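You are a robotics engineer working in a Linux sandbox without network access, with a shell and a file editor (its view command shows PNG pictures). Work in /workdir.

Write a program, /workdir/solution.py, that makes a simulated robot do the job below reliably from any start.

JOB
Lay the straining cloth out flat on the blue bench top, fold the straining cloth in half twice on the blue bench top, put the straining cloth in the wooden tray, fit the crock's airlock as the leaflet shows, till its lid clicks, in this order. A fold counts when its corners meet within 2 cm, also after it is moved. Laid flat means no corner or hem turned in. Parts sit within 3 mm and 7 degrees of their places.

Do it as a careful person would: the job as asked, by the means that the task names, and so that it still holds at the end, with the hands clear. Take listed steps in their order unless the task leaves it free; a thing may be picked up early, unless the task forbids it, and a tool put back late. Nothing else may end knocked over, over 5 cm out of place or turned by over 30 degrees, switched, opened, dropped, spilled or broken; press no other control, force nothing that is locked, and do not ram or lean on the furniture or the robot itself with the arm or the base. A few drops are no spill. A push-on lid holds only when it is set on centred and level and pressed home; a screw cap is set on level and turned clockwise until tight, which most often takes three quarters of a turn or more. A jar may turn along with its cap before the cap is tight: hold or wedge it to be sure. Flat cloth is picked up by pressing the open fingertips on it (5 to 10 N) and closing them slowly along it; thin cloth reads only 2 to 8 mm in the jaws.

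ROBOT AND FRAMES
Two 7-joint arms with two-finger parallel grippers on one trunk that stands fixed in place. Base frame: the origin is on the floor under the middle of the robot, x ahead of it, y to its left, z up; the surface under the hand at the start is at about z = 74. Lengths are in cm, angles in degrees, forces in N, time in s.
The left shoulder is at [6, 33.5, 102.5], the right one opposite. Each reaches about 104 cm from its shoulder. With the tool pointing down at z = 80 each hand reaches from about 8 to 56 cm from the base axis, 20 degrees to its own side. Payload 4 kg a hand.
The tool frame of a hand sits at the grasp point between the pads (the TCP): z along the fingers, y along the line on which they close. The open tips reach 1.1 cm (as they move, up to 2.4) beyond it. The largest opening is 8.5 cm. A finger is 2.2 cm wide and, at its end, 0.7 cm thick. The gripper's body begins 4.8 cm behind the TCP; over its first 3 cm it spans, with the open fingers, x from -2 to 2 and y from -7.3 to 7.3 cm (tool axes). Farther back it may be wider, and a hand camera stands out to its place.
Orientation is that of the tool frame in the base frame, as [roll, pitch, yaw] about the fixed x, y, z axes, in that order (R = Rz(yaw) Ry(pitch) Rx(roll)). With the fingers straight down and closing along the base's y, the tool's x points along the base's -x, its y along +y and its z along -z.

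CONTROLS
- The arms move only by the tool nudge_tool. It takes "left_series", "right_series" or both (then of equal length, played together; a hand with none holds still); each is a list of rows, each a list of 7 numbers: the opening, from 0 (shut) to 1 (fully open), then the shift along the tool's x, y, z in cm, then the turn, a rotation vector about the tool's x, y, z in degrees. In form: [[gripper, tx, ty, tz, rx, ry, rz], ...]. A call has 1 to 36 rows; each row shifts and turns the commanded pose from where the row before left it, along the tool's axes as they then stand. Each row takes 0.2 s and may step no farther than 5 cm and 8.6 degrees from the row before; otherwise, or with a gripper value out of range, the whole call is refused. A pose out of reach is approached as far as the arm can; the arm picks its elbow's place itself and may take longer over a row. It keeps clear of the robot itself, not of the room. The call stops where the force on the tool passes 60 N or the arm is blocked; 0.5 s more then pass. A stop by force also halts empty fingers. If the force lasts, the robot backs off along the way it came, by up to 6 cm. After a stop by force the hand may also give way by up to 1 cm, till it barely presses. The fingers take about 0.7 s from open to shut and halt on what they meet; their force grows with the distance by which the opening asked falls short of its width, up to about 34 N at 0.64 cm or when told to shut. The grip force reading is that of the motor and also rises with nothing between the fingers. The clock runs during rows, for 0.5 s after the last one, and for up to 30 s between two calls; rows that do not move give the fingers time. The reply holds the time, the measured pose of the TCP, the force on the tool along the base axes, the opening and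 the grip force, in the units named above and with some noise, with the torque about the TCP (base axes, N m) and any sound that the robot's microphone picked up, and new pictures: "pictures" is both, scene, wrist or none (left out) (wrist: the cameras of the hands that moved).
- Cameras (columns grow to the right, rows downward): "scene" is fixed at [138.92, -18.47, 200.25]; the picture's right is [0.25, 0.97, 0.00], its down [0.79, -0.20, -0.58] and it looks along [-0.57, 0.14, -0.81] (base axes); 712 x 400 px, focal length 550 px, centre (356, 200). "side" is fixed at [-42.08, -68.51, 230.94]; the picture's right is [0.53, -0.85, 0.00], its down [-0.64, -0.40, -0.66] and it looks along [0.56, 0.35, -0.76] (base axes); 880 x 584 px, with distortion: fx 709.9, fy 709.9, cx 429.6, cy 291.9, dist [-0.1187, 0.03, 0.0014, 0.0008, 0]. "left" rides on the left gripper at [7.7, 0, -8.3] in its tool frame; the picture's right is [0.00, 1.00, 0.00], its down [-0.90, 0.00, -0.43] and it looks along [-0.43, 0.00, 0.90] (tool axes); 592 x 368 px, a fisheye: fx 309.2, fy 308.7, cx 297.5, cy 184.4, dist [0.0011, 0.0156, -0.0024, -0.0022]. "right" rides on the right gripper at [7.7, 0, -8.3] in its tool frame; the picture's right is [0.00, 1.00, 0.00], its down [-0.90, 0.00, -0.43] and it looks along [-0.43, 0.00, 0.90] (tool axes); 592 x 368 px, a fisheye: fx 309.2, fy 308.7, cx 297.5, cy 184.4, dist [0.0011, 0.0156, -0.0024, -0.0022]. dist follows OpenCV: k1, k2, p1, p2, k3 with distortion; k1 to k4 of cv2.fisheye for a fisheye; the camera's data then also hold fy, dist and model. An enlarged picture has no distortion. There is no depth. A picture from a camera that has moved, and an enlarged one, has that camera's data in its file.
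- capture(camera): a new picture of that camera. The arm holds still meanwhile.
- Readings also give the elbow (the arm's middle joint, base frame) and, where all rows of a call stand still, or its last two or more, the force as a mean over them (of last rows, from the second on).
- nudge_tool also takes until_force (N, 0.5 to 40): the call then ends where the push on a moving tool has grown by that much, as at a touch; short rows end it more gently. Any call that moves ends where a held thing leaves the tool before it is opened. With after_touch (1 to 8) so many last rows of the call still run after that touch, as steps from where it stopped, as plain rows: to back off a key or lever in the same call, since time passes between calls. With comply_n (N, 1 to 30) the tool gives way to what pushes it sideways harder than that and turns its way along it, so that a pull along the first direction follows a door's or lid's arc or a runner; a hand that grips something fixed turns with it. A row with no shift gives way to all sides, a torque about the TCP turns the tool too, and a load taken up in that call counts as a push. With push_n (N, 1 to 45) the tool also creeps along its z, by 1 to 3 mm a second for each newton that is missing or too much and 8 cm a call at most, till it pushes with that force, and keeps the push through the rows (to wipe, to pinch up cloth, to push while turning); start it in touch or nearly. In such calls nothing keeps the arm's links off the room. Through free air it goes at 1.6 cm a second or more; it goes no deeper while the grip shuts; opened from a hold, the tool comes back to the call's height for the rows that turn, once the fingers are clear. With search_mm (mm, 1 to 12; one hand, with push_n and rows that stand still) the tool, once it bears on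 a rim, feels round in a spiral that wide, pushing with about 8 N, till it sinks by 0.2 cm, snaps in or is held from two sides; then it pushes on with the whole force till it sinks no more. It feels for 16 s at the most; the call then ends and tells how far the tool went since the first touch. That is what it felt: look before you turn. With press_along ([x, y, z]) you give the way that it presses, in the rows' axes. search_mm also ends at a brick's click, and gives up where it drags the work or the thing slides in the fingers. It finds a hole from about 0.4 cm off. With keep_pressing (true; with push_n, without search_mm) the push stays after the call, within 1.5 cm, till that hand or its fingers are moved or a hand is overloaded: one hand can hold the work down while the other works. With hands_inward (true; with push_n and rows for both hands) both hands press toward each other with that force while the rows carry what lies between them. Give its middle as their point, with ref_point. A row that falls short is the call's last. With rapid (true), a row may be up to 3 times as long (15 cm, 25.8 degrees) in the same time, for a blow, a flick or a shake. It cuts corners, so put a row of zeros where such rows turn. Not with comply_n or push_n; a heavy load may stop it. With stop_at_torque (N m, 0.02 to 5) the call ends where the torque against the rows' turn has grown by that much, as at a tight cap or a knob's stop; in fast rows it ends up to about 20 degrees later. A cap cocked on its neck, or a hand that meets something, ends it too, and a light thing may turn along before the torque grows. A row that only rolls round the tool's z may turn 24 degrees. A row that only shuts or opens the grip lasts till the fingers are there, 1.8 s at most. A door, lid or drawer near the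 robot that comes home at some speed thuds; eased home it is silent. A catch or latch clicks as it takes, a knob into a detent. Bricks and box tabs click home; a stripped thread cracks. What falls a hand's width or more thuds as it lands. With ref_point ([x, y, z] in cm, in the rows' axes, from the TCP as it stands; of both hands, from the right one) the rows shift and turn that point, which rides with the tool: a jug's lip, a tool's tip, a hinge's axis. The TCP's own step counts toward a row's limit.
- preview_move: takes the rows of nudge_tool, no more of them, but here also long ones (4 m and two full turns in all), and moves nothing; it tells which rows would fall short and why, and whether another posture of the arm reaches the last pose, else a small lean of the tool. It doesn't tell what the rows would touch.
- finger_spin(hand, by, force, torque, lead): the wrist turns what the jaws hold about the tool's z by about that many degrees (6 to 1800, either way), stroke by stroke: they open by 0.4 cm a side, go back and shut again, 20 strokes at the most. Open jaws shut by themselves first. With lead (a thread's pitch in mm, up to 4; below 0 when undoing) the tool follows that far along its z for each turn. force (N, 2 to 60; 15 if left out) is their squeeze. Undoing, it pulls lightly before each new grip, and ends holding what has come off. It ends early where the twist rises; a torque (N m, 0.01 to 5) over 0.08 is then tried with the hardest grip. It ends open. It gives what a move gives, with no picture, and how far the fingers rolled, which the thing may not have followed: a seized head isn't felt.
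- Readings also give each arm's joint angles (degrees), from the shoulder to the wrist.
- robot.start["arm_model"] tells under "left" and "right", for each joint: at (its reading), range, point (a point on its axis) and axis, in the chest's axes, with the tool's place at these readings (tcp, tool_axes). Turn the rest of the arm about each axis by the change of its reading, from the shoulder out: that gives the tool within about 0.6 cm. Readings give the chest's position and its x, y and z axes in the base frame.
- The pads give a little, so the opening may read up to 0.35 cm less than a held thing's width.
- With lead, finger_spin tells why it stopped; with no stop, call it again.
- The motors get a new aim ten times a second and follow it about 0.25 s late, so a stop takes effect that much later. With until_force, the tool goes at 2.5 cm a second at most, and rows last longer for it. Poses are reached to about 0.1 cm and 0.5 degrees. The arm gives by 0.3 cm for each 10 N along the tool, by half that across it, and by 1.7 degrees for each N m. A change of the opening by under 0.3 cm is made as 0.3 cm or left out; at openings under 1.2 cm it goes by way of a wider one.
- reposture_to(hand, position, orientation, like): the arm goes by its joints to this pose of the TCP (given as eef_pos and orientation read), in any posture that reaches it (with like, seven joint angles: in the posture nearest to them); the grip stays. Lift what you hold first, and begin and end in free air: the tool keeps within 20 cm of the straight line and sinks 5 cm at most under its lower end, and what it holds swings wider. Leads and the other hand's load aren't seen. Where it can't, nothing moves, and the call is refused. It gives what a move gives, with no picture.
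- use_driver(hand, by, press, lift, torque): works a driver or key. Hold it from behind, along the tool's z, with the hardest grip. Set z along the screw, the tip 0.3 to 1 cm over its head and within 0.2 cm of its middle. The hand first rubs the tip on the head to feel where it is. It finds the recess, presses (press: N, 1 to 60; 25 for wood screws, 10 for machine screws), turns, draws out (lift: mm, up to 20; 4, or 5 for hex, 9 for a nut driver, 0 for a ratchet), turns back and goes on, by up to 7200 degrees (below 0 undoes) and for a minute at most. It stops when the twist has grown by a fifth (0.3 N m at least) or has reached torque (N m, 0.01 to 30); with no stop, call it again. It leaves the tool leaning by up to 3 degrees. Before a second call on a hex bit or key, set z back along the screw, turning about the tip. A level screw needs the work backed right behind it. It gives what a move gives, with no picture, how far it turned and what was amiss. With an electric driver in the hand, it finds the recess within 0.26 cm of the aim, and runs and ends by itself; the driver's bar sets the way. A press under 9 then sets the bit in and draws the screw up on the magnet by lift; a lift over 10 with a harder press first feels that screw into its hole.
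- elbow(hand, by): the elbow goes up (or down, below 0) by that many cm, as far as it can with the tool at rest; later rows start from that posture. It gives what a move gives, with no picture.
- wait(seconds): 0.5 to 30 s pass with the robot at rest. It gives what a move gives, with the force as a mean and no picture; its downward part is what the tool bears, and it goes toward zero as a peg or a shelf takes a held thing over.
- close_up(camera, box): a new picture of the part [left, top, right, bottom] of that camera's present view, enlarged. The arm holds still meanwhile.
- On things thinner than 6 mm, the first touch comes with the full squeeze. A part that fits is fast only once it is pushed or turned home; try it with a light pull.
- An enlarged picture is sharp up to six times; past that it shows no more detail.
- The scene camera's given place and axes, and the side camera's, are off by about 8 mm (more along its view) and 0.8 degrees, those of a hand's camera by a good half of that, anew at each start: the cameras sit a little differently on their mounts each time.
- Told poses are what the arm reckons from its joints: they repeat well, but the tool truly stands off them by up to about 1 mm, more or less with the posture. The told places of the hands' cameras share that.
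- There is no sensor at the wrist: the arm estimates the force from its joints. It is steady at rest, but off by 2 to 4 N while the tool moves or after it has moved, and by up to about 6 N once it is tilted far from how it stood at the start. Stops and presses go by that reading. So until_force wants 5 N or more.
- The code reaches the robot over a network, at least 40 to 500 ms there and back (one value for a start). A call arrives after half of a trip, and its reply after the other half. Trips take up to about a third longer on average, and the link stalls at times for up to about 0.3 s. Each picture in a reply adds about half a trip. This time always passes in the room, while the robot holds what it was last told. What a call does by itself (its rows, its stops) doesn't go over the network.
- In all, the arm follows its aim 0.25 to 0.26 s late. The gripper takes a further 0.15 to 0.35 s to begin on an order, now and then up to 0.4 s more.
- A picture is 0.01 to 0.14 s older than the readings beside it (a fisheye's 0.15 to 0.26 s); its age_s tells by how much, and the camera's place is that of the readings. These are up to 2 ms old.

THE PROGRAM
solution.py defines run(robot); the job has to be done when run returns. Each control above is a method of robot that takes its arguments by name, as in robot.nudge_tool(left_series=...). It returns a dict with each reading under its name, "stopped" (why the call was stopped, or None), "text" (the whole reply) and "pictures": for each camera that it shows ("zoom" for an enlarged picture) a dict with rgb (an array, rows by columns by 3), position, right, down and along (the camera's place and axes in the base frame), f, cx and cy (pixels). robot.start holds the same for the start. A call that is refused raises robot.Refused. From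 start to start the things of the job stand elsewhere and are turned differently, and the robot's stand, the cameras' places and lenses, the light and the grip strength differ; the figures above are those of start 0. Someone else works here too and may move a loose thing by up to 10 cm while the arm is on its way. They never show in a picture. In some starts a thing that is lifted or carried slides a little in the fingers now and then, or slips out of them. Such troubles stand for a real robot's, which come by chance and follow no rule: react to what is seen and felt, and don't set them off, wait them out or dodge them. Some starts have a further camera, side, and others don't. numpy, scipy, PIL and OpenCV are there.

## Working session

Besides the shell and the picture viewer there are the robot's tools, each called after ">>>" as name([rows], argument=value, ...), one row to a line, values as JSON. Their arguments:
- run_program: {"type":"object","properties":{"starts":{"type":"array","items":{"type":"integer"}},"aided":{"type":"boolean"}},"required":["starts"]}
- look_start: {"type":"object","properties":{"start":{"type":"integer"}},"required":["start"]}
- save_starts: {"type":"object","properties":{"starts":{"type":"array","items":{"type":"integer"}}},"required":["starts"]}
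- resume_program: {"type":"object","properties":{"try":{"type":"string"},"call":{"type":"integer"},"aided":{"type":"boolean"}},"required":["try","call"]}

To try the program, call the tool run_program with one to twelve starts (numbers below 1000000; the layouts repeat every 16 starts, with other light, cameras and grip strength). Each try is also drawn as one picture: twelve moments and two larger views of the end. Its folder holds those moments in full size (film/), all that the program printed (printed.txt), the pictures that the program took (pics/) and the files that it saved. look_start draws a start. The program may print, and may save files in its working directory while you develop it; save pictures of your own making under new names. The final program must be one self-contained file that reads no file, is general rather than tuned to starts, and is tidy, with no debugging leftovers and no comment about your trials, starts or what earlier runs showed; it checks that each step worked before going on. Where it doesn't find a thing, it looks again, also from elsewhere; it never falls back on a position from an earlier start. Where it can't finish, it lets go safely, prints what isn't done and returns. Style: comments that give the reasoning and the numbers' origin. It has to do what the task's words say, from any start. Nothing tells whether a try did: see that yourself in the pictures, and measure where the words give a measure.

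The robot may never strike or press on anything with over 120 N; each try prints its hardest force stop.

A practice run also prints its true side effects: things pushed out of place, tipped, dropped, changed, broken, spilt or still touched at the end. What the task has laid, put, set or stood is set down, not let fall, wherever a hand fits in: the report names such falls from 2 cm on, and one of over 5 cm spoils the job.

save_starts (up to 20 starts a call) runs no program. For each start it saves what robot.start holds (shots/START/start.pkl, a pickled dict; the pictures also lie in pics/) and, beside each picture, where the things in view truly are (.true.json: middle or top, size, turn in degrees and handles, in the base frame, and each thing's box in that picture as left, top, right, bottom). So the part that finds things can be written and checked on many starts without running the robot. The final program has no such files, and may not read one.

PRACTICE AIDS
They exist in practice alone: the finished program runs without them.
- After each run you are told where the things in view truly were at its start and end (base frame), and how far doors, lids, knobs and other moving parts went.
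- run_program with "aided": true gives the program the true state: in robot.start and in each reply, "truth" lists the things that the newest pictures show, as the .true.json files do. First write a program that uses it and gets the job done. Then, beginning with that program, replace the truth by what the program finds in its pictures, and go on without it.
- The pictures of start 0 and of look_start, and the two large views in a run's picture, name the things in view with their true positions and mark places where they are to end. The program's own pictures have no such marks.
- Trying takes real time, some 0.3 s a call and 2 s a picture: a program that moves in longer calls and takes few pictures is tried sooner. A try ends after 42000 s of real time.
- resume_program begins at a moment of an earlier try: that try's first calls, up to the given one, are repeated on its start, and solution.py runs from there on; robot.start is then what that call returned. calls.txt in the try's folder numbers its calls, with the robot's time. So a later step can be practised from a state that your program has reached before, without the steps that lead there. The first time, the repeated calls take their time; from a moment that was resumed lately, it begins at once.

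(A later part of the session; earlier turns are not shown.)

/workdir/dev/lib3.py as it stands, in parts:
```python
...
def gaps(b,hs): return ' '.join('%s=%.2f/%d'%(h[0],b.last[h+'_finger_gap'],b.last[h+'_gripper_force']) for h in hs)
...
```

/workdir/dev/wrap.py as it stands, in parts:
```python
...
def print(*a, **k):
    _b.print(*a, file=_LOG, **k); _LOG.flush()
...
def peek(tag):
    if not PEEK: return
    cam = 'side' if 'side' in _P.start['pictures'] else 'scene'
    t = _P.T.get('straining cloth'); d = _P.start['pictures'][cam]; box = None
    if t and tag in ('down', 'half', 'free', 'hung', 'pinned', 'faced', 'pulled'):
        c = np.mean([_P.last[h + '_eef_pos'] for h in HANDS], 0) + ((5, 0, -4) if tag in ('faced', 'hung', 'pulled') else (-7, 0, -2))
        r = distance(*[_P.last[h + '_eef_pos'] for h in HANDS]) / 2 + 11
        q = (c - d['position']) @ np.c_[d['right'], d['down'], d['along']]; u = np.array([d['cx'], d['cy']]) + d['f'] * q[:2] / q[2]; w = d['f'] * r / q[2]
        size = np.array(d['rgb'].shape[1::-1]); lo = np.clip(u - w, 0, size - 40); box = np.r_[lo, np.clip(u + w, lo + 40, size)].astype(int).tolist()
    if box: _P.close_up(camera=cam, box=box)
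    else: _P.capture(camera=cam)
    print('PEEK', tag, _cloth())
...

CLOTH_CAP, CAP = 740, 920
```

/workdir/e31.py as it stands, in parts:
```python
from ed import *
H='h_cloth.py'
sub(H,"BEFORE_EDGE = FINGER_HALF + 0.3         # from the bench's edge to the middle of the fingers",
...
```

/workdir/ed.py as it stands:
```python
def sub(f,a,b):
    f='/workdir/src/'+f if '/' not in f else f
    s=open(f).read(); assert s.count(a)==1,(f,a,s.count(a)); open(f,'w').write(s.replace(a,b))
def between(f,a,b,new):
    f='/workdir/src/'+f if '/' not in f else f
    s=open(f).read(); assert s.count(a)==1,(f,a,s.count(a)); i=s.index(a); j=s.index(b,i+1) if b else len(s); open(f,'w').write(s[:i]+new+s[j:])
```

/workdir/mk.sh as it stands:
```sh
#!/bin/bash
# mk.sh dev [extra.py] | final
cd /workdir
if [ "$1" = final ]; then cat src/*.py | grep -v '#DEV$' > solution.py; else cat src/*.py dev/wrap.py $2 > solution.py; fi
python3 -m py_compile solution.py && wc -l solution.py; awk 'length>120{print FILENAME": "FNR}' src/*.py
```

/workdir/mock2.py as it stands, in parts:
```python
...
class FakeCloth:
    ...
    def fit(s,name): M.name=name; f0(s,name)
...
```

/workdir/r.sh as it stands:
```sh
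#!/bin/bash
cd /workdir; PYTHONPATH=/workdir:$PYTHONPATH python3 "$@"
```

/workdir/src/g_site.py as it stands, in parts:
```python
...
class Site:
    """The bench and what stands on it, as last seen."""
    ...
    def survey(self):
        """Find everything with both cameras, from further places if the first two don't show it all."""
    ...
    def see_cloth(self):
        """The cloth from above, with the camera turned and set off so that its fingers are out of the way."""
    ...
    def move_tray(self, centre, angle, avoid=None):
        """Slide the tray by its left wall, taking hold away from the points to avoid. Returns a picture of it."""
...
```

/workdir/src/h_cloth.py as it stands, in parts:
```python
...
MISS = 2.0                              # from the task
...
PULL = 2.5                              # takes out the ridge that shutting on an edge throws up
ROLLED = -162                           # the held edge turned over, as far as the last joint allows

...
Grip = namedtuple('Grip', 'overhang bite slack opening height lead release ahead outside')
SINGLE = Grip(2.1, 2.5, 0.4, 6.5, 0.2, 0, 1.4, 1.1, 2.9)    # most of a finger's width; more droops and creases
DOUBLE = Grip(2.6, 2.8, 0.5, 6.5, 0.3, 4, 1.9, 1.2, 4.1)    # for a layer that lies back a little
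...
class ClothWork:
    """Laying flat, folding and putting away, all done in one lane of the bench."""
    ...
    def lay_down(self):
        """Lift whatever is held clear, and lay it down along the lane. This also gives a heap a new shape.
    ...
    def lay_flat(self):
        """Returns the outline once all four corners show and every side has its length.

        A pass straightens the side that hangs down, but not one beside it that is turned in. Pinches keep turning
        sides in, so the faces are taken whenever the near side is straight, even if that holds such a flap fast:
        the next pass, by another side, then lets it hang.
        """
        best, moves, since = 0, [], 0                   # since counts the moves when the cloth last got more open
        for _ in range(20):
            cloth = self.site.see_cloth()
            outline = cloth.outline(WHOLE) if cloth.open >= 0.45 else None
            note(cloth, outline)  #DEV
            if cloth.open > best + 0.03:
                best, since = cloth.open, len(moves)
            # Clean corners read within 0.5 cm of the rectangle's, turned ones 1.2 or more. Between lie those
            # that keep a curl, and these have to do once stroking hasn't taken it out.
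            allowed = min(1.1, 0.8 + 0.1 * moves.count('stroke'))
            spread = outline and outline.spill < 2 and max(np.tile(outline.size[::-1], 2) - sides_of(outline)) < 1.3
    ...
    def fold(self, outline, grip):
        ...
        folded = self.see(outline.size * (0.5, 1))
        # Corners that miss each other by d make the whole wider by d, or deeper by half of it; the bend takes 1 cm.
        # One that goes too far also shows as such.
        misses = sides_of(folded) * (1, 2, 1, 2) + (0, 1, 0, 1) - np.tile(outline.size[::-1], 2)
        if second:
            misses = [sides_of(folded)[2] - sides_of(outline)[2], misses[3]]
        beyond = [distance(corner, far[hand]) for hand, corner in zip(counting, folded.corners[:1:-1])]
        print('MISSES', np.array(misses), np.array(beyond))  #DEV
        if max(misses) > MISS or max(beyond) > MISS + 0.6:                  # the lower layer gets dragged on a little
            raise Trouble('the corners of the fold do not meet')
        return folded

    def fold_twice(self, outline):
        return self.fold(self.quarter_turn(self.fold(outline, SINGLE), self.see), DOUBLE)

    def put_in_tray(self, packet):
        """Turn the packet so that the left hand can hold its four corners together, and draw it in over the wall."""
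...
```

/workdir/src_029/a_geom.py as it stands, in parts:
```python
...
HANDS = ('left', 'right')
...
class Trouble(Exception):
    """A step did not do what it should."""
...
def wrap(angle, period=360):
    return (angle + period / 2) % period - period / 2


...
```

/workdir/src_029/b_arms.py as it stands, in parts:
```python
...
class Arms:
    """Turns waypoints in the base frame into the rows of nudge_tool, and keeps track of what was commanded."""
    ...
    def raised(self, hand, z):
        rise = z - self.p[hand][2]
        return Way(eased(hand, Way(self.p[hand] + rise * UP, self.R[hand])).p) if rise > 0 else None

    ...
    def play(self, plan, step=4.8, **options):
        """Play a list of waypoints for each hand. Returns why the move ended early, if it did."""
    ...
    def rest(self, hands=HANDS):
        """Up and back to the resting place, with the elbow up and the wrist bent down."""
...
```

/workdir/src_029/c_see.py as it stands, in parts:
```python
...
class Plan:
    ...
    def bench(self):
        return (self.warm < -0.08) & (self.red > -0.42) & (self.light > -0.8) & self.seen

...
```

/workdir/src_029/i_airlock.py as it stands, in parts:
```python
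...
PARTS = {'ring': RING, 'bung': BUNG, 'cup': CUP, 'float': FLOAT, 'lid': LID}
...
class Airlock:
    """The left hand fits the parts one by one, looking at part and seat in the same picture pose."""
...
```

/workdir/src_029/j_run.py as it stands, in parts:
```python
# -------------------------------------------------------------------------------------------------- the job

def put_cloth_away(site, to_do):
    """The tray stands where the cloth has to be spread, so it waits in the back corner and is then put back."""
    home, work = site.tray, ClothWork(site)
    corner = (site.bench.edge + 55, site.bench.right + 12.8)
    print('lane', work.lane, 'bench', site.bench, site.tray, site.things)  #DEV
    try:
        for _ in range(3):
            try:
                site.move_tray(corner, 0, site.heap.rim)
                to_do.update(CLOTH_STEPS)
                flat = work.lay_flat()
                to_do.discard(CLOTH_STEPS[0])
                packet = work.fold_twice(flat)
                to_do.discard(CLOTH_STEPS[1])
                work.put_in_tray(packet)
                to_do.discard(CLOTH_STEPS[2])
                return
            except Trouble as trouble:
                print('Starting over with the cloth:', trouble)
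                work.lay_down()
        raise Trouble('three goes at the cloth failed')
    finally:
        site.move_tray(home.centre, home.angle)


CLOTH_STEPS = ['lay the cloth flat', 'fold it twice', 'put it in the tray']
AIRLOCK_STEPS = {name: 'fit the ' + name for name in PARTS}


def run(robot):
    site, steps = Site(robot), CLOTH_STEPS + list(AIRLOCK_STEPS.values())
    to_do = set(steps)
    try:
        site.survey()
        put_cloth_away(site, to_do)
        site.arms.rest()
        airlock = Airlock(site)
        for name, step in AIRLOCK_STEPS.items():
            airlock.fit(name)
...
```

```bash
cd /workdir; cat > e32.py <<'EOF'
from ed import *
H='h_cloth.py'
sub(H,"SINGLE = Grip(2.1, 2.5, 0.4, 6.5, 0.2, 0, 1.4, 1.1, 2.9)","SINGLE = Grip(2.0, 2.5, 0.4, 6.5, 0.2, 0, 1.4, 1.0, 2.9)")
EOF
python3 e32.py; cat > t48.py <<'EOF'
import re,glob,numpy as np,itertools
for f in sorted(glob.glob('runs/022_*/log.txt')+glob.glob('runs/029_*/log.txt')):
    L=open(f).read().split('\n')
    for i,l in enumerate(L):
        if l.startswith('MISSES'):
            j=max(k for k in range(i) if L[k].startswith('SEEN'))
            g=re.search(r'size (.*?) gaps (\[.*?\])',L[j]); t=re.search(r'TRUE (\[\[.*?\]\])',L[j+1])
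            C=np.array(eval(t.group(1))) if t else None
            D=sorted(np.linalg.norm(a-b) for a,b in itertools.combinations(C,2))
            second='[' in l and len(l.split(']')[0].split('[')[1].split())==2
            print(f[5:16],'F2' if second else 'F1','true %.1f'%(D[-1] if second else D[1]),g.group(1),g.group(2),l[7:])
EOF
python3 t48.py
```

```text
022_start1/ F1 true 0.7 [19.5 34.4] [0.1 0.2 0.1 0.4] [0.17 0.92 0.36 1.04] [0.06 0.28]
022_start1/ F2 true 1.4 [17.2 19.5] [0.1 0.2 0.3 0.1] [-0.    0.45] [0.33]
022_start12 F1 true 1.1 [19.5 34.4] [0.2 0.  0.5 0.6] [0.44 1.26 0.58 1.37] [0.24 0.45]
022_start12 F2 true 1.2 [17.2 19.5] [0.1 0.4 0.1 0.6] [-0.32 -0.1 ] [0.33]
022_start14 F1 true 0.8 [19.5 34.4] [0.1 0.1 0.1 0.1] [0.28 0.86 0.06 0.94] [0.51 0.14]
022_start14 F2 true 1.6 [17.2 19.5] [0.1 0.3 0.4 0.5] [0.01 0.12] [0.54]
022_start15 F1 true 1.7 [19.5 34.4] [0.  0.1 0.1 0.2] [0.19 1.2  0.26 1.08] [1.19 2.31]
022_start15 F1 true 0.8 [19.5 34.4] [0.1 0.2 0.2 0.5] [0.28 1.11 0.46 0.06] [2.24 0.68]
022_start2/ F1 true 0.5 [19.5 34.4] [0.2 0.1 0.  0.2] [0.65 0.97 0.33 0.87] [0.45 0.71]
022_start2/ F2 true 0.8 [17.2 19.5] [0.  0.2 0.3 0.1] [-0.33 -0.17] [0.35]
022_start4/ F1 true 0.6 [19.5 34.4] [0.  0.  0.3 0.4] [0.29 1.04 0.46 0.84] [0.28 0.22]
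022_start4/ F2 true 1.6 [17.2 19.5] [0.3 0.  1.  0.1] [0.5  0.31] [1.08]
022_start5/ F1 true 1.2 [17.2 39. ] [0.1 0.1 0.5 0.2] [0.6  0.07 0.39 0.46] [0.51 0.46]
022_start5/ F2 true 0.9 [19.5 17.2] [0.1 0.3 0.3 0.1] [-0.04  0.48] [0.72]
022_start51 F1 true 0.6 [19.5 34.4] [0.  0.2 0.1 0. ] [0.46 0.98 0.14 0.32] [0.5  0.39]
022_start51 F2 true 1.3 [17.2 19.5] [0.  0.2 0.7 0.6] [0.09 0.61] [0.46]
022_start6/ F1 true 0.4 [19.5 34.4] [0.2 0.1 0.1 0.1] [0.54 0.75 0.23 1.14] [0.27 0.46]
022_start6/ F2 true 1.2 [17.2 19.5] [0.1 0.2 0.3 0. ] [-0.33  0.44] [0.32]
022_start7/ F1 true 0.4 [19.5 34.4] [0.1 0.  0.3 0.2] [0.29 0.95 0.33 1.14] [0.36 0.07]
022_start7/ F2 true 1.0 [17.2 19.5] [0.2 0.2 0.4 0.2] [0.26 1.01] [0.38]
022_start8/ F1 true 0.4 [19.5 34.4] [0.1 0.  0.  0.2] [0.41 0.64 0.18 0.74] [0.81 0.58]
022_start8/ F2 true 1.5 [17.2 19.5] [0.  0.3 0.2 0.6] [ 0.31 -0.36] [0.62]
022_start9/ F1 true 0.4 [19.5 34.4] [0.  0.1 0.3 0.4] [0.55 1.45 0.39 0.92] [0.68 0.2 ]
022_start9/ F2 true 0.9 [17.2 19.5] [0.1 0.3 0.3 0.4] [0.09 0.75] [0.28]
029_start48 F1 true 0.2 [17.2 39. ] [0.  0.  0.2 0. ] [0.57 0.57 0.43 0.43] [0.15 0.12]
029_start53 F1 true 0.7 [19.5 34.4] [0.1 0.1 0.1 0.1] [0.2  0.82 0.71 0.95] [0.67 0.44]
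029_start53 F2 true 3.4 [17.2 19.5] [0.2 0.2 0.4 0.1] [0.21 0.22] [0.5]
029_start57 F1 true 0.6 [19.5 34.4] [0.1 0.1 0.  0.2] [0.48 0.99 0.19 0.8 ] [0.27 0.17]
029_start57 F2 true 1.0 [17.2 19.5] [0.1 0.1 0.8 0.1] [0.17 0.29] [0.33]
029_start58 F1 true 0.4 [17.2 39. ] [0.1 0.2 0.2 0. ] [0.19 0.6  0.86 0.6 ] [0.25 0.24]
029_start58 F2 true 1.3 [19.5 17.2] [0.1 0.1 1.  0.9] [ 1.56 -0.07] [1.04]
029_start59 F1 true 0.9 [17.2 39. ] [0.1 0.  0.1 0. ] [0.78 0.15 0.49 0.74] [0.44 0.23]
029_start59 F2 true 0.9 [19.5 17.2] [0.1 0.1 0.4 0. ] [0.13 1.22] [0.15]
029_start60 F1 true 0.6 [17.2 39. ] [0.  0.2 0.2 0.2] [0.56 0.74 0.5  0.54] [0.29 0.32]
029_start60 F2 true 3.2 [19.5 17.2] [0.3 0.4 0.3 1.7] [2.6  1.89] [0.9]
029_start61 F1 true 2.8 [17.2 39. ] [0.1 0.  1.5 0.4] [0.61 1.14 0.93 0.2 ] [1.21 1.88]
029_start62 F1 true 0.7 [17.2 39. ] [0.1 0.1 0.1 0. ] [0.75 0.22 0.33 0.45] [0.42 0.23]
029_start62 F2 true 2.6 [19.5 17.2] [0.1 0.4 0.5 0.1] [ 2.4  -0.04] [0.46]
029_start63 F1 true 0.4 [17.2 39. ] [0.2 0.1 0.3 0.3] [0.5  0.47 0.68 0.36] [0.43 0.48]
029_start66 F1 true 0.9 [19.5 34.4] [0.2 0.2 0.2 0.4] [-0.1   1.19  0.31  0.6 ] [0.21 0.5 ]
029_start66 F2 true 0.6 [17.2 19.5] [0.  0.3 0.9 0.5] [0.25 0.81] [0.42]
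029_start67 F1 true 1.2 [19.5 34.4] [0.2 0.1 0.2 0.1] [0.56 0.97 0.18 1.22] [0.09 0.16]
029_start67 F2 true 0.8 [17.2 19.5] [0.1 0.1 0.7 0.2] [0.34 0.96] [0.51]
029_start71 F1 true 2.0 [17.2 39. ] [0.  0.1 0.5 0.2] [0.72 0.48 0.65 0.36] [0.35 0.61]
029_start71 F2 true 1.3 [19.5 17.2] [0.1 0.2 0.8 0. ] [0.13 0.95] [0.12]
```

```bash
cd /workdir; cat > e33.py <<'EOF'
from ed import *
H='h_cloth.py'
sub(H,"""        if max(misses) > MISS or max(beyond) > MISS + 0.6:                  # the lower layer gets dragged on a little
""","""        curled = not second and folded.gaps.max() > 1.2                     # as when laying flat
        if curled or max(misses) > MISS or max(beyond) > MISS + 0.6:        # the lower layer gets dragged on a little
""")
sub(H,"""        for _ in range(20):
            cloth = self.site.see_cloth()""","""        while self.arms.last['time'] < PATIENCE:
            cloth = self.site.see_cloth()""")
sub(H,"ROLLED = -162 ","PATIENCE = 950                          # s; laying flat takes 100 to 300 and the rest of the cloth 350\nROLLED = -162 ")
J='j_run.py'
open('src/j_run.py','w').write('''# -------------------------------------------------------------------------------------------------- the job

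CLOTH_STEPS = ['lay the cloth flat', 'fold it twice', 'put it in the tray']
AIRLOCK_STEPS = {name: 'fit the ' + name for name in PARTS}


def put_cloth_away(site, to_do):
    """The tray stands where the cloth has to be spread, so it waits in the back corner and is then put back."""
    home, work = site.tray, ClothWork(site)
    corner = (site.bench.edge + 55, site.bench.right + 12.8)
    print('lane', work.lane, 'bench', site.bench, site.tray, site.things)  #DEV
    try:
        while site.arms.last['time'] < PATIENCE:
            try:
                to_do.update(CLOTH_STEPS)
                site.move_tray(corner, 0, site.heap.rim)
                flat = work.lay_flat()
                to_do.discard(CLOTH_STEPS[0])
                packet = work.fold_twice(flat)
                to_do.discard(CLOTH_STEPS[1])
                work.put_in_tray(packet)
                to_do.discard(CLOTH_STEPS[2])
                return
            except Trouble as trouble:
                print('Trouble with the cloth after %d s: %s.' % (site.arms.last['time'], trouble))
                work.lay_down()
        raise Trouble('no go at the cloth succeeded')
    finally:
        site.move_tray(home.centre, home.angle)


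def run(robot):
    site, steps = Site(robot), CLOTH_STEPS + list(AIRLOCK_STEPS.values())
    to_do = set(steps)
    try:
        site.survey()
        put_cloth_away(site, to_do)
        site.arms.rest()
        airlock = Airlock(site)
        for name, step in AIRLOCK_STEPS.items():
            airlock.fit(name)
            to_do.discard(step)
        print('Done.')
    except (Trouble, robot.Refused) as trouble:
        print('Stopped: %s. Not done: %s.' % (trouble, ', '.join(step for step in steps if step in to_do)))
    site.arms.play({hand: [site.arms.raised(hand, 104), Arms.REST[hand]] for hand in HANDS})
''')
EOF
python3 e33.py; ./mk.sh dev; cat mock2.py | head -80
```

```text
2182 solution.py
import sys,pickle,json,types,collections
from dv import *
import kin,t4,builtins
import dv; G=dv.__dict__
G["peek"]=G["force_restart"]=G["note"]=G["wrists"]=G["_cloth"]=lambda *a:None; G["corner_near"]=lambda p,g,*a:g
NAMES={'crock':'cider crock','ring':'green neck ring','lid':'red airlock lid','block':'drilled block','bung':'rubber bung','cup':'airlock cup','float':'yellow float'}
LIM=np.array([175,126,175,141,175,117,175])
def where():
    f=sys._getframe(2); n=[]
    while f and f.f_code.co_name!='run':
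        if f.f_code.co_name not in('play','go','go_warily','aim','<lambda>','g'): n.append(f.f_code.co_name)
        f=f.f_back
    return n[0] if n else 'run'
class Mock:
    class Refused(Exception): pass
    def __init__(s,i):
        s.T=pickle.load(open('/tmp/layouts.pkl','rb'))[i]; s.start=pickle.load(open('shots/%d/start.pkl'%i,'rb')); s.st=dict(s.start,stopped=None,text='snap'); s.bad=collections.defaultdict(float); s.times=collections.defaultdict(float)
        s.q={h:np.array(s.start[h+'_joint angles']) for h in HANDS}; tb=s.T['blue bench top_top']['top']; s.bench=Bench(tb[0]-34.8,tb[1]-62.8,tb[1]+62.8)
        s.things={n:np.array(s.T[m]['centre'][:2]) for n,m in NAMES.items()}; s.solid=0.3; s.site=None; s.name=None; s.lane=0; s.lanes=[]
    def flag(s,k,v):
        if v>0: s.bad[k]=max(s.bad[k],round(float(v),1))
    def nudge_tool(s,**k):
        json.dumps(k); w=where(); hs=[h for h in HANDS if h+'_series' in k]; n=len(k[hs[0]+'_series']); assert 0<n<=36
        if w=='insert' and 'until_force' in k: pass
        cur={h:Way(np.array(s.st[h+'_eef_pos']),Rot.from_euler('xyz',s.st[h+'_orientation'],degrees=True).as_matrix(),s.st[h+'_finger_gap']) for h in HANDS}
        s.st['stopped']=None
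        if w=='pinch_pass' and 'until_force' in k: n=max(1,n-3); s.st['stopped']='touch'
        for j in range(n):
            for h in hs:
                r=k[h+'_series'][j]; assert 0<=r[0]<=1 and np.linalg.norm(r[1:4])<=5 and np.linalg.norm(r[4:])<=8.6,r
                c=cur[h]; cur[h]=c=Way(c.p+c.R@r[1:4],c.R@Rot.from_rotvec(r[4:],degrees=True).as_matrix(),r[0]*8.5)
                q0=s.q[h]; s.q[h]=t4.ik(h,q0,c.p,c.R); e=distance(kin.fk(h,s.q[h])[0],c.p)*3
                s.flag((w,h,'ik'),e-1); s.flag((w,h,'jump'),abs(s.q[h]-q0).max()-45)
                for a in range(7): s.flag((w,h,'j%d'%(a+1)),abs(s.q[h][a])-LIM[a])
                if s.site and s.site.tray and w not in('insert','seat_home','push'):
                    s.flag((w,h,'things'),0.7-clearance(c,posts_of({a:b for a,b in s.site.things.items() if a!=s.name})))
                    if os.environ.get('G') and clearance(c,posts_of({a:b for a,b in s.site.things.items() if a!=s.name}))<0.7:
                        C,r=hand_balls(c); gs=[(min(clearance(c,posts_of({a:b})) for _ in [0]),a) for a,b in s.site.things.items() if a!=s.name]; g,a=min(gs)
                        builtins.print('%.0f'%s.st['time'],w,h,j,n,a,round(g,1),'thing',(s.site.things[a]-(s.bench.edge,s.bench.left-62.8)).round(1),'tip',(c.p+2.4*c.R[:,2]-(s.bench.edge,s.bench.left-62.8,74)).round(1),'z',c.R[:,2].round(2))
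                    if w!='move_tray': s.flag((w,h,'tray'),0.2-clearance(c,tray_posts(s.site.tray)))
                    if os.environ.get('T') and w!='move_tray' and clearance(c,tray_posts(s.site.tray))<0.2:
                        C,r=hand_balls(c); Pp=np.array(tray_posts(s.site.tray)); d=np.hypot(np.maximum(0,distance(C[:,None,:2],Pp[None,:,:2])-1.2),np.maximum(0,C[:,None,2]-TRAY_TOP))-r[:,None]; b=d.min(1).argmin()
                        builtins.print(w,h,'ball',b,(C[b]-np.r_[s.site.tray.centre,TRAY_TOP]).round(1),r[b],d.min().round(1))
                C,r=hand_balls(c); C,r=C[[3,4,8,9]+list(range(10,18))],r[[3,4,8,9]+list(range(10,18))]
                dx,dz=s.bench.edge-C[:,0],C[:,2]-TOP
                s.flag((w,h,'bench'),0.1-(np.where((dx>0)&(dz>0),np.hypot(dx,dz),np.maximum(dx,dz))-r).min())
                gg=np.where((dx>0)&(dz>0),np.hypot(dx,dz),np.maximum(dx,dz))-r
                if os.environ.get('B') and gg.min()<0.1: builtins.print(w,h,j,n,'ball',gg.argmin(),gg.min().round(1),(c.p+2.4*c.R[:,2]-(s.bench.edge,0,74)).round(1),(C[gg.argmin()]-(s.bench.edge,0,74)).round(1))
                P=kin.fk(h,s.q[h])[2]; s.flag((w,h,'wall'),P[3:,1].max()+3-s.bench.left)
                s.flag((w,h,'trunk'),16-np.hypot(*P[5,:2]))
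            s.flag((w,'hands'),1-arms_apart(arm_balls('left',cur['left']),arm_balls('right',cur['right'])))
            if os.environ.get('H') and arms_apart(arm_balls('left',cur['left']),arm_balls('right',cur['right']))<0: builtins.print('%.0f'%s.st['time'],w,hs,j,n,cur['left'].p.round(),cur['right'].p.round(),round(arms_apart(arm_balls('left',cur['left']),arm_balls('right',cur['right'])),1))
        for h in hs:
            s.st[h+'_eef_pos']=list(cur[h].p); s.st[h+'_orientation']=list(Rot.from_matrix(cur[h].R).as_euler('xyz',degrees=True)); s.st[h+'_joint angles']=list(s.q[h])
            solid={'move_tray':0.75}.get(w,0.3) if s.name is None else width_of(PARTS[s.name])
            s.st[h+'_finger_gap']=max(solid,cur[h].gap); s.st[h+'_gripper_force']=22
        if os.environ.get('V'): builtins.print('%-16s'%w,*['%s %s p%s ey%.0f'%(h[0],s.q[h].round().astype(int).tolist(),cur[h].p.round().astype(int).tolist(),kin.fk(h,s.q[h])[2][3,1]) for h in hs])
        dt=n*0.2+0.75; s.st['time']+=dt; s.times[w]+=dt; assert s.st['time']<1900,s.out[:5]; return dict(s.st)
    def reposture_to(s,hand,position,orientation,like):
        s.flag(('reposture',hand,str(s.q[hand].round())),1); s.q[hand]=kin.ik(hand,like,np.array(position),downward(),40)[0]
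        s.st[hand+'_eef_pos']=position; s.st[hand+'_orientation']=orientation; s.st[hand+'_joint angles']=list(s.q[hand]); return dict(s.st)
    def elbow(s,hand,by):
        s.q[hand]=t4.elbow_up(hand,s.q[hand]); s.st[hand+'_joint angles']=list(s.q[hand]); s.st['time']+=2; s.times['elbow']+=2; return dict(s.st)
    def capture(s,camera): s.st['time']+=0.6; return s.start
    def close_up(s,camera,box): s.st['time']+=0.6; return {'pictures':{'zoom':s.start['pictures'][camera]}}
class FakeCloth:
    def __init__(s,centre,size,angle=0,open=1,gaps=(0,0,0,0)):
        s.centre=np.array(centre,float); s.size=np.array(size,float); s.angle=angle; s.open=open; s.gaps=np.array(gaps,float); s.mask=np.zeros((2,2),bool); s.points=np.zeros((2,2,2)); s.plan=s
        s.corners=s.centre+spun(np.array([(-1,1),(-1,-1),(1,-1),(1,1)])*s.size/2,angle)
        s.rim=np.concatenate([np.linspace(s.corners[k-1],s.corners[k],100) for k in range(4)])
    def at(s,m,p): return (abs(spun(p-s.centre,-s.angle))<s.size/2).all(-1)*1.0
    def outline(s,sizes):
        c=s.corners.copy(); tips=np.array([p+unit(s.centre-p)*g for p,g in zip(c,s.gaps)]); return Outline(c,s.angle,s.size,tips,s.gaps,0)
    def front(s,depth): return s.outline(0)
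    def hem_ends(s): return [(s.centre+(3,8),np.array([0,1.])),(s.centre+(-2,-8),np.array([0,-1.]))]
def trial(i,deep):
    M=Mock(i); b=M.bench; e=b.edge; t=M.T['wooden tray_top']; tray=Tray(np.array(t['top'][:2]),wrap(t['yaw'],90),np.array([26.5,26.5]))
    heap=FakeCloth(M.T['straining cloth']['centre'][:2],(17,19),0,0.24)
    G['find_bench']=lambda p:b; G['find_tray']=lambda p,_:M.site.tray if M.site else tray; G['edge_near']=lambda *a:e
    G['find_things']=lambda p,b,known=(),skip=():{a:c for a,c in M.things.items() if a not in skip}
```

```bash
cd /workdir; export OMP_NUM_THREADS=1; (./r.sh mock2.py 1 0 7 > /tmp/m1.txt 2>&1 &  ./r.sh mock2.py 12 14 9 > /tmp/m2.txt 2>&1; wait); cat /tmp/m1.txt /tmp/m2.txt | cut -c1-600; sed -n 80,130p mock2.py
```

```text
7 edge 42.2 yb 5 lane -7 t 702 ['-13/50', '-7/50', '-7/50', '-7/50', '-7/50'] [('cup cost', 0.3), ('Done.',)] 
     grip.left.things=0.2
0 edge 37.2 yb -10 lane -7 t 699 ['-14/50', '-8/50', '-8/50', '-7/50', '-7/50'] [('Done.',)] 
     pinch.hands=1.2 turn_back.right.tray=0.1
{'survey': 7, 'measure_edge': 2, 'see_tray': 19, 'move_tray': 37, 'see_cloth': 57, 'pinch': 47, 'pinch_pass': 59, 'let_go': 9, 'slide': 63, 'take_corners': 59, 'elbow': 24, 'draw_by_faces': 32, 'let_go_of_faces': 22, 'rest': 23, 'turn_back': 51, 'fold': 28, 'pat': 9, 'see_things': 4, 'come_over': 18, 'grip': 24, 'fit': 16, 'sight': 6, 'insert': 24, 'seat_home': 16, 'push': 11, 'run': 2}
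14 edge 42.2 yb -5 lane -17 t 700 ['-20/66', '-19/50', '-19/50', '-17/50', '-17/50'] [('Done.',)] 
     let_go.right.tray=0.7 let_go_of_faces.right.tray=0.2 turn_back.right.tray=1.7 draw_by_faces.left.tray=0.6 let_go_of_faces.left.tray=0.6 pat.left.tray=0.4
9 edge 37.2 yb -10 lane -7 t 700 ['-15/50', '-7/50', '-7/50', '-7/50', '-7/50'] [('Done.',)] 
     pinch.hands=0.7 turn_back.right.tray=0.7
{'survey': 7, 'measure_edge': 2, 'see_tray': 20, 'move_tray': 34, 'see_cloth': 57, 'pinch': 47, 'pinch_pass': 59, 'let_go': 9, 'slide': 61, 'take_corners': 60, 'elbow': 24, 'draw_by_faces': 32, 'let_go_of_faces': 22, 'rest': 23, 'turn_back': 51, 'fold': 28, 'pat': 10, 'see_things': 4, 'come_over': 19, 'grip': 24, 'fit': 18, 'sight': 6, 'insert': 24, 'seat_home': 16, 'push': 11, 'run': 2}
    G['find_things']=lambda p,b,known=(),skip=():{a:c for a,c in M.things.items() if a not in skip}
    Eyes.calibrate=lambda s,h:s.plain[h][1:]
    Site.cloth_in=lambda s,*a:(setattr(M,'site',s),M.cloth)[1]; M.cloth=heap
    D,W=(LENGTH,WIDTH) if deep else (WIDTH,LENGTH)
    def seq(lane):
        yield FakeCloth((e+22,lane),(D,W),10,0.6,(9,2,4,12))
        yield FakeCloth((e+22,lane),(W,D),-5,0.7,(2,9,12,4))
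        yield FakeCloth((e+22,lane),(D,W),-5,0.8,(3,3,9,9))
        yield FakeCloth((e+22,lane),(D,W),4,0.9,(1,1,3,3))
        yield FakeCloth((e+D/2+1.5,lane),(D,W),0,1,(1.3,1.3,1.3,1.3))
        yield FakeCloth((e+D/2+1.5,lane),(D,W))
    def hook(name,after,before=None):
        f=getattr(ClothWork,name+'0',getattr(ClothWork,name)); setattr(ClothWork,name+'0',f)
        def g(s,*a,**k):
            r=f(s,*a,**k); after(s,r,*a); return r
        g.__name__=name; setattr(ClothWork,name,g)
    def chosen(s,r,*a):
        M.lanes.append('%d/%d'%(round(s.lane-b.left+62.8),s.dip)); M.lane=s.lane
        if not hasattr(M,'seq'): M.seq=seq(s.lane)
    def nxt(s,r,*a): M.cloth=next(M.seq)
    def slid(s,r,spots,pivot,target,turn):
        c=M.cloth; size,ang=c.size,c.angle+turn
        if abs(ang)>45: size,ang=size[::-1],wrap(ang,90)
        M.cloth=FakeCloth(target+spun(c.centre-pivot,turn),size,ang,c.open,c.gaps)
    def let(s,r,*a):
        if sys._getframe(2).f_code.co_name=='fold':
            c=M.cloth; M.cloth=FakeCloth(c.centre-(PULL,0)+spun((c.size[0]/4,0),c.angle),c.size*(0.5,1),c.angle)
    hook('turn_back',lambda s,r,o,k:k==3 and nxt(s,r)); hook('choose_lane',chosen); hook('pinch_pass',nxt); hook('face_pass',nxt); hook('slide',slid); hook('let_go_of_faces',let)
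    def in_tray(s):
        s.see_tray(); M.ins=getattr(M,'ins',0)+1
        return FakeCloth(s.tray.centre,(D/2,W/2),0,0.25,[3*bool(os.environ.get('OUT') and M.ins==1)]*4)
    Site.see_cloth_in_tray=in_tray
    if os.environ.get('OUT'):
        def again(s,r,*a):
            M.cloth=FakeCloth((e+D/2+1.5,s.lane),(D,W)); assert M.st['time']<1100
        hook('reshuffle',again)
    def locate(s,guess,edges,reach,rise=0,axis=UP,**k):
        s.eyes.enlarged('left',guess,4); return Circle(guess,axis,0.2 if guess[2]<82 and abs(M.axes[M.name][2])<0.5 else 0.9)
    Airlock.locate=locate
    rng=np.random.default_rng(i); M.axes={n:UP for n in PARTS}
    if M.T['airlock cup']['tilt']>45: M.axes['cup']=np.r_[heading(-6) if i==2 else unit(M.things['float']-M.things['cup']),0]
    if os.environ.get('FALL'):
        for n in ('bung','cup','float','lid'): M.axes[n]=np.r_[heading(rng.uniform(0,360)),0]
    G['lying']=lambda plan,name:(np.r_[M.things[name],plan.z],M.axes[name]*(1 if name in('cup','bung') else rng.choice([-1,1])))
    G['upside_down']=lambda p,c,name:M.axes[name][2]<-0.5
    t0=getattr(Airlock,'t0',Airlock.shift_part); Airlock.t0=t0
    def g(s,name,middle,axis,R0,xy,R1):
        r=t0(s,name,middle,axis,R0,xy,R1); M.axes[name]=R1@R0.T@M.axes[name]; M.things[name]=xy; return r
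    Airlock.shift_part=g
    l0=getattr(Airlock,'l0',Airlock.lying_cup_grip); Airlock.l0=l0
    def g(s,*a):
```

```bash
cd /workdir; python3 - <<'EOF'
from ed import *
sub('dev/wrap.py',"if t and tag in ('down'","if tag in ('down'")
sub('dev/wrap.py',"CLOTH_CAP, CAP = 740, 920","CLOTH_CAP, CAP = 1050, 1250")
EOF
./mk.sh dev; rm -rf src_031; cp -r src src_031
```

```text
2182 solution.py
```

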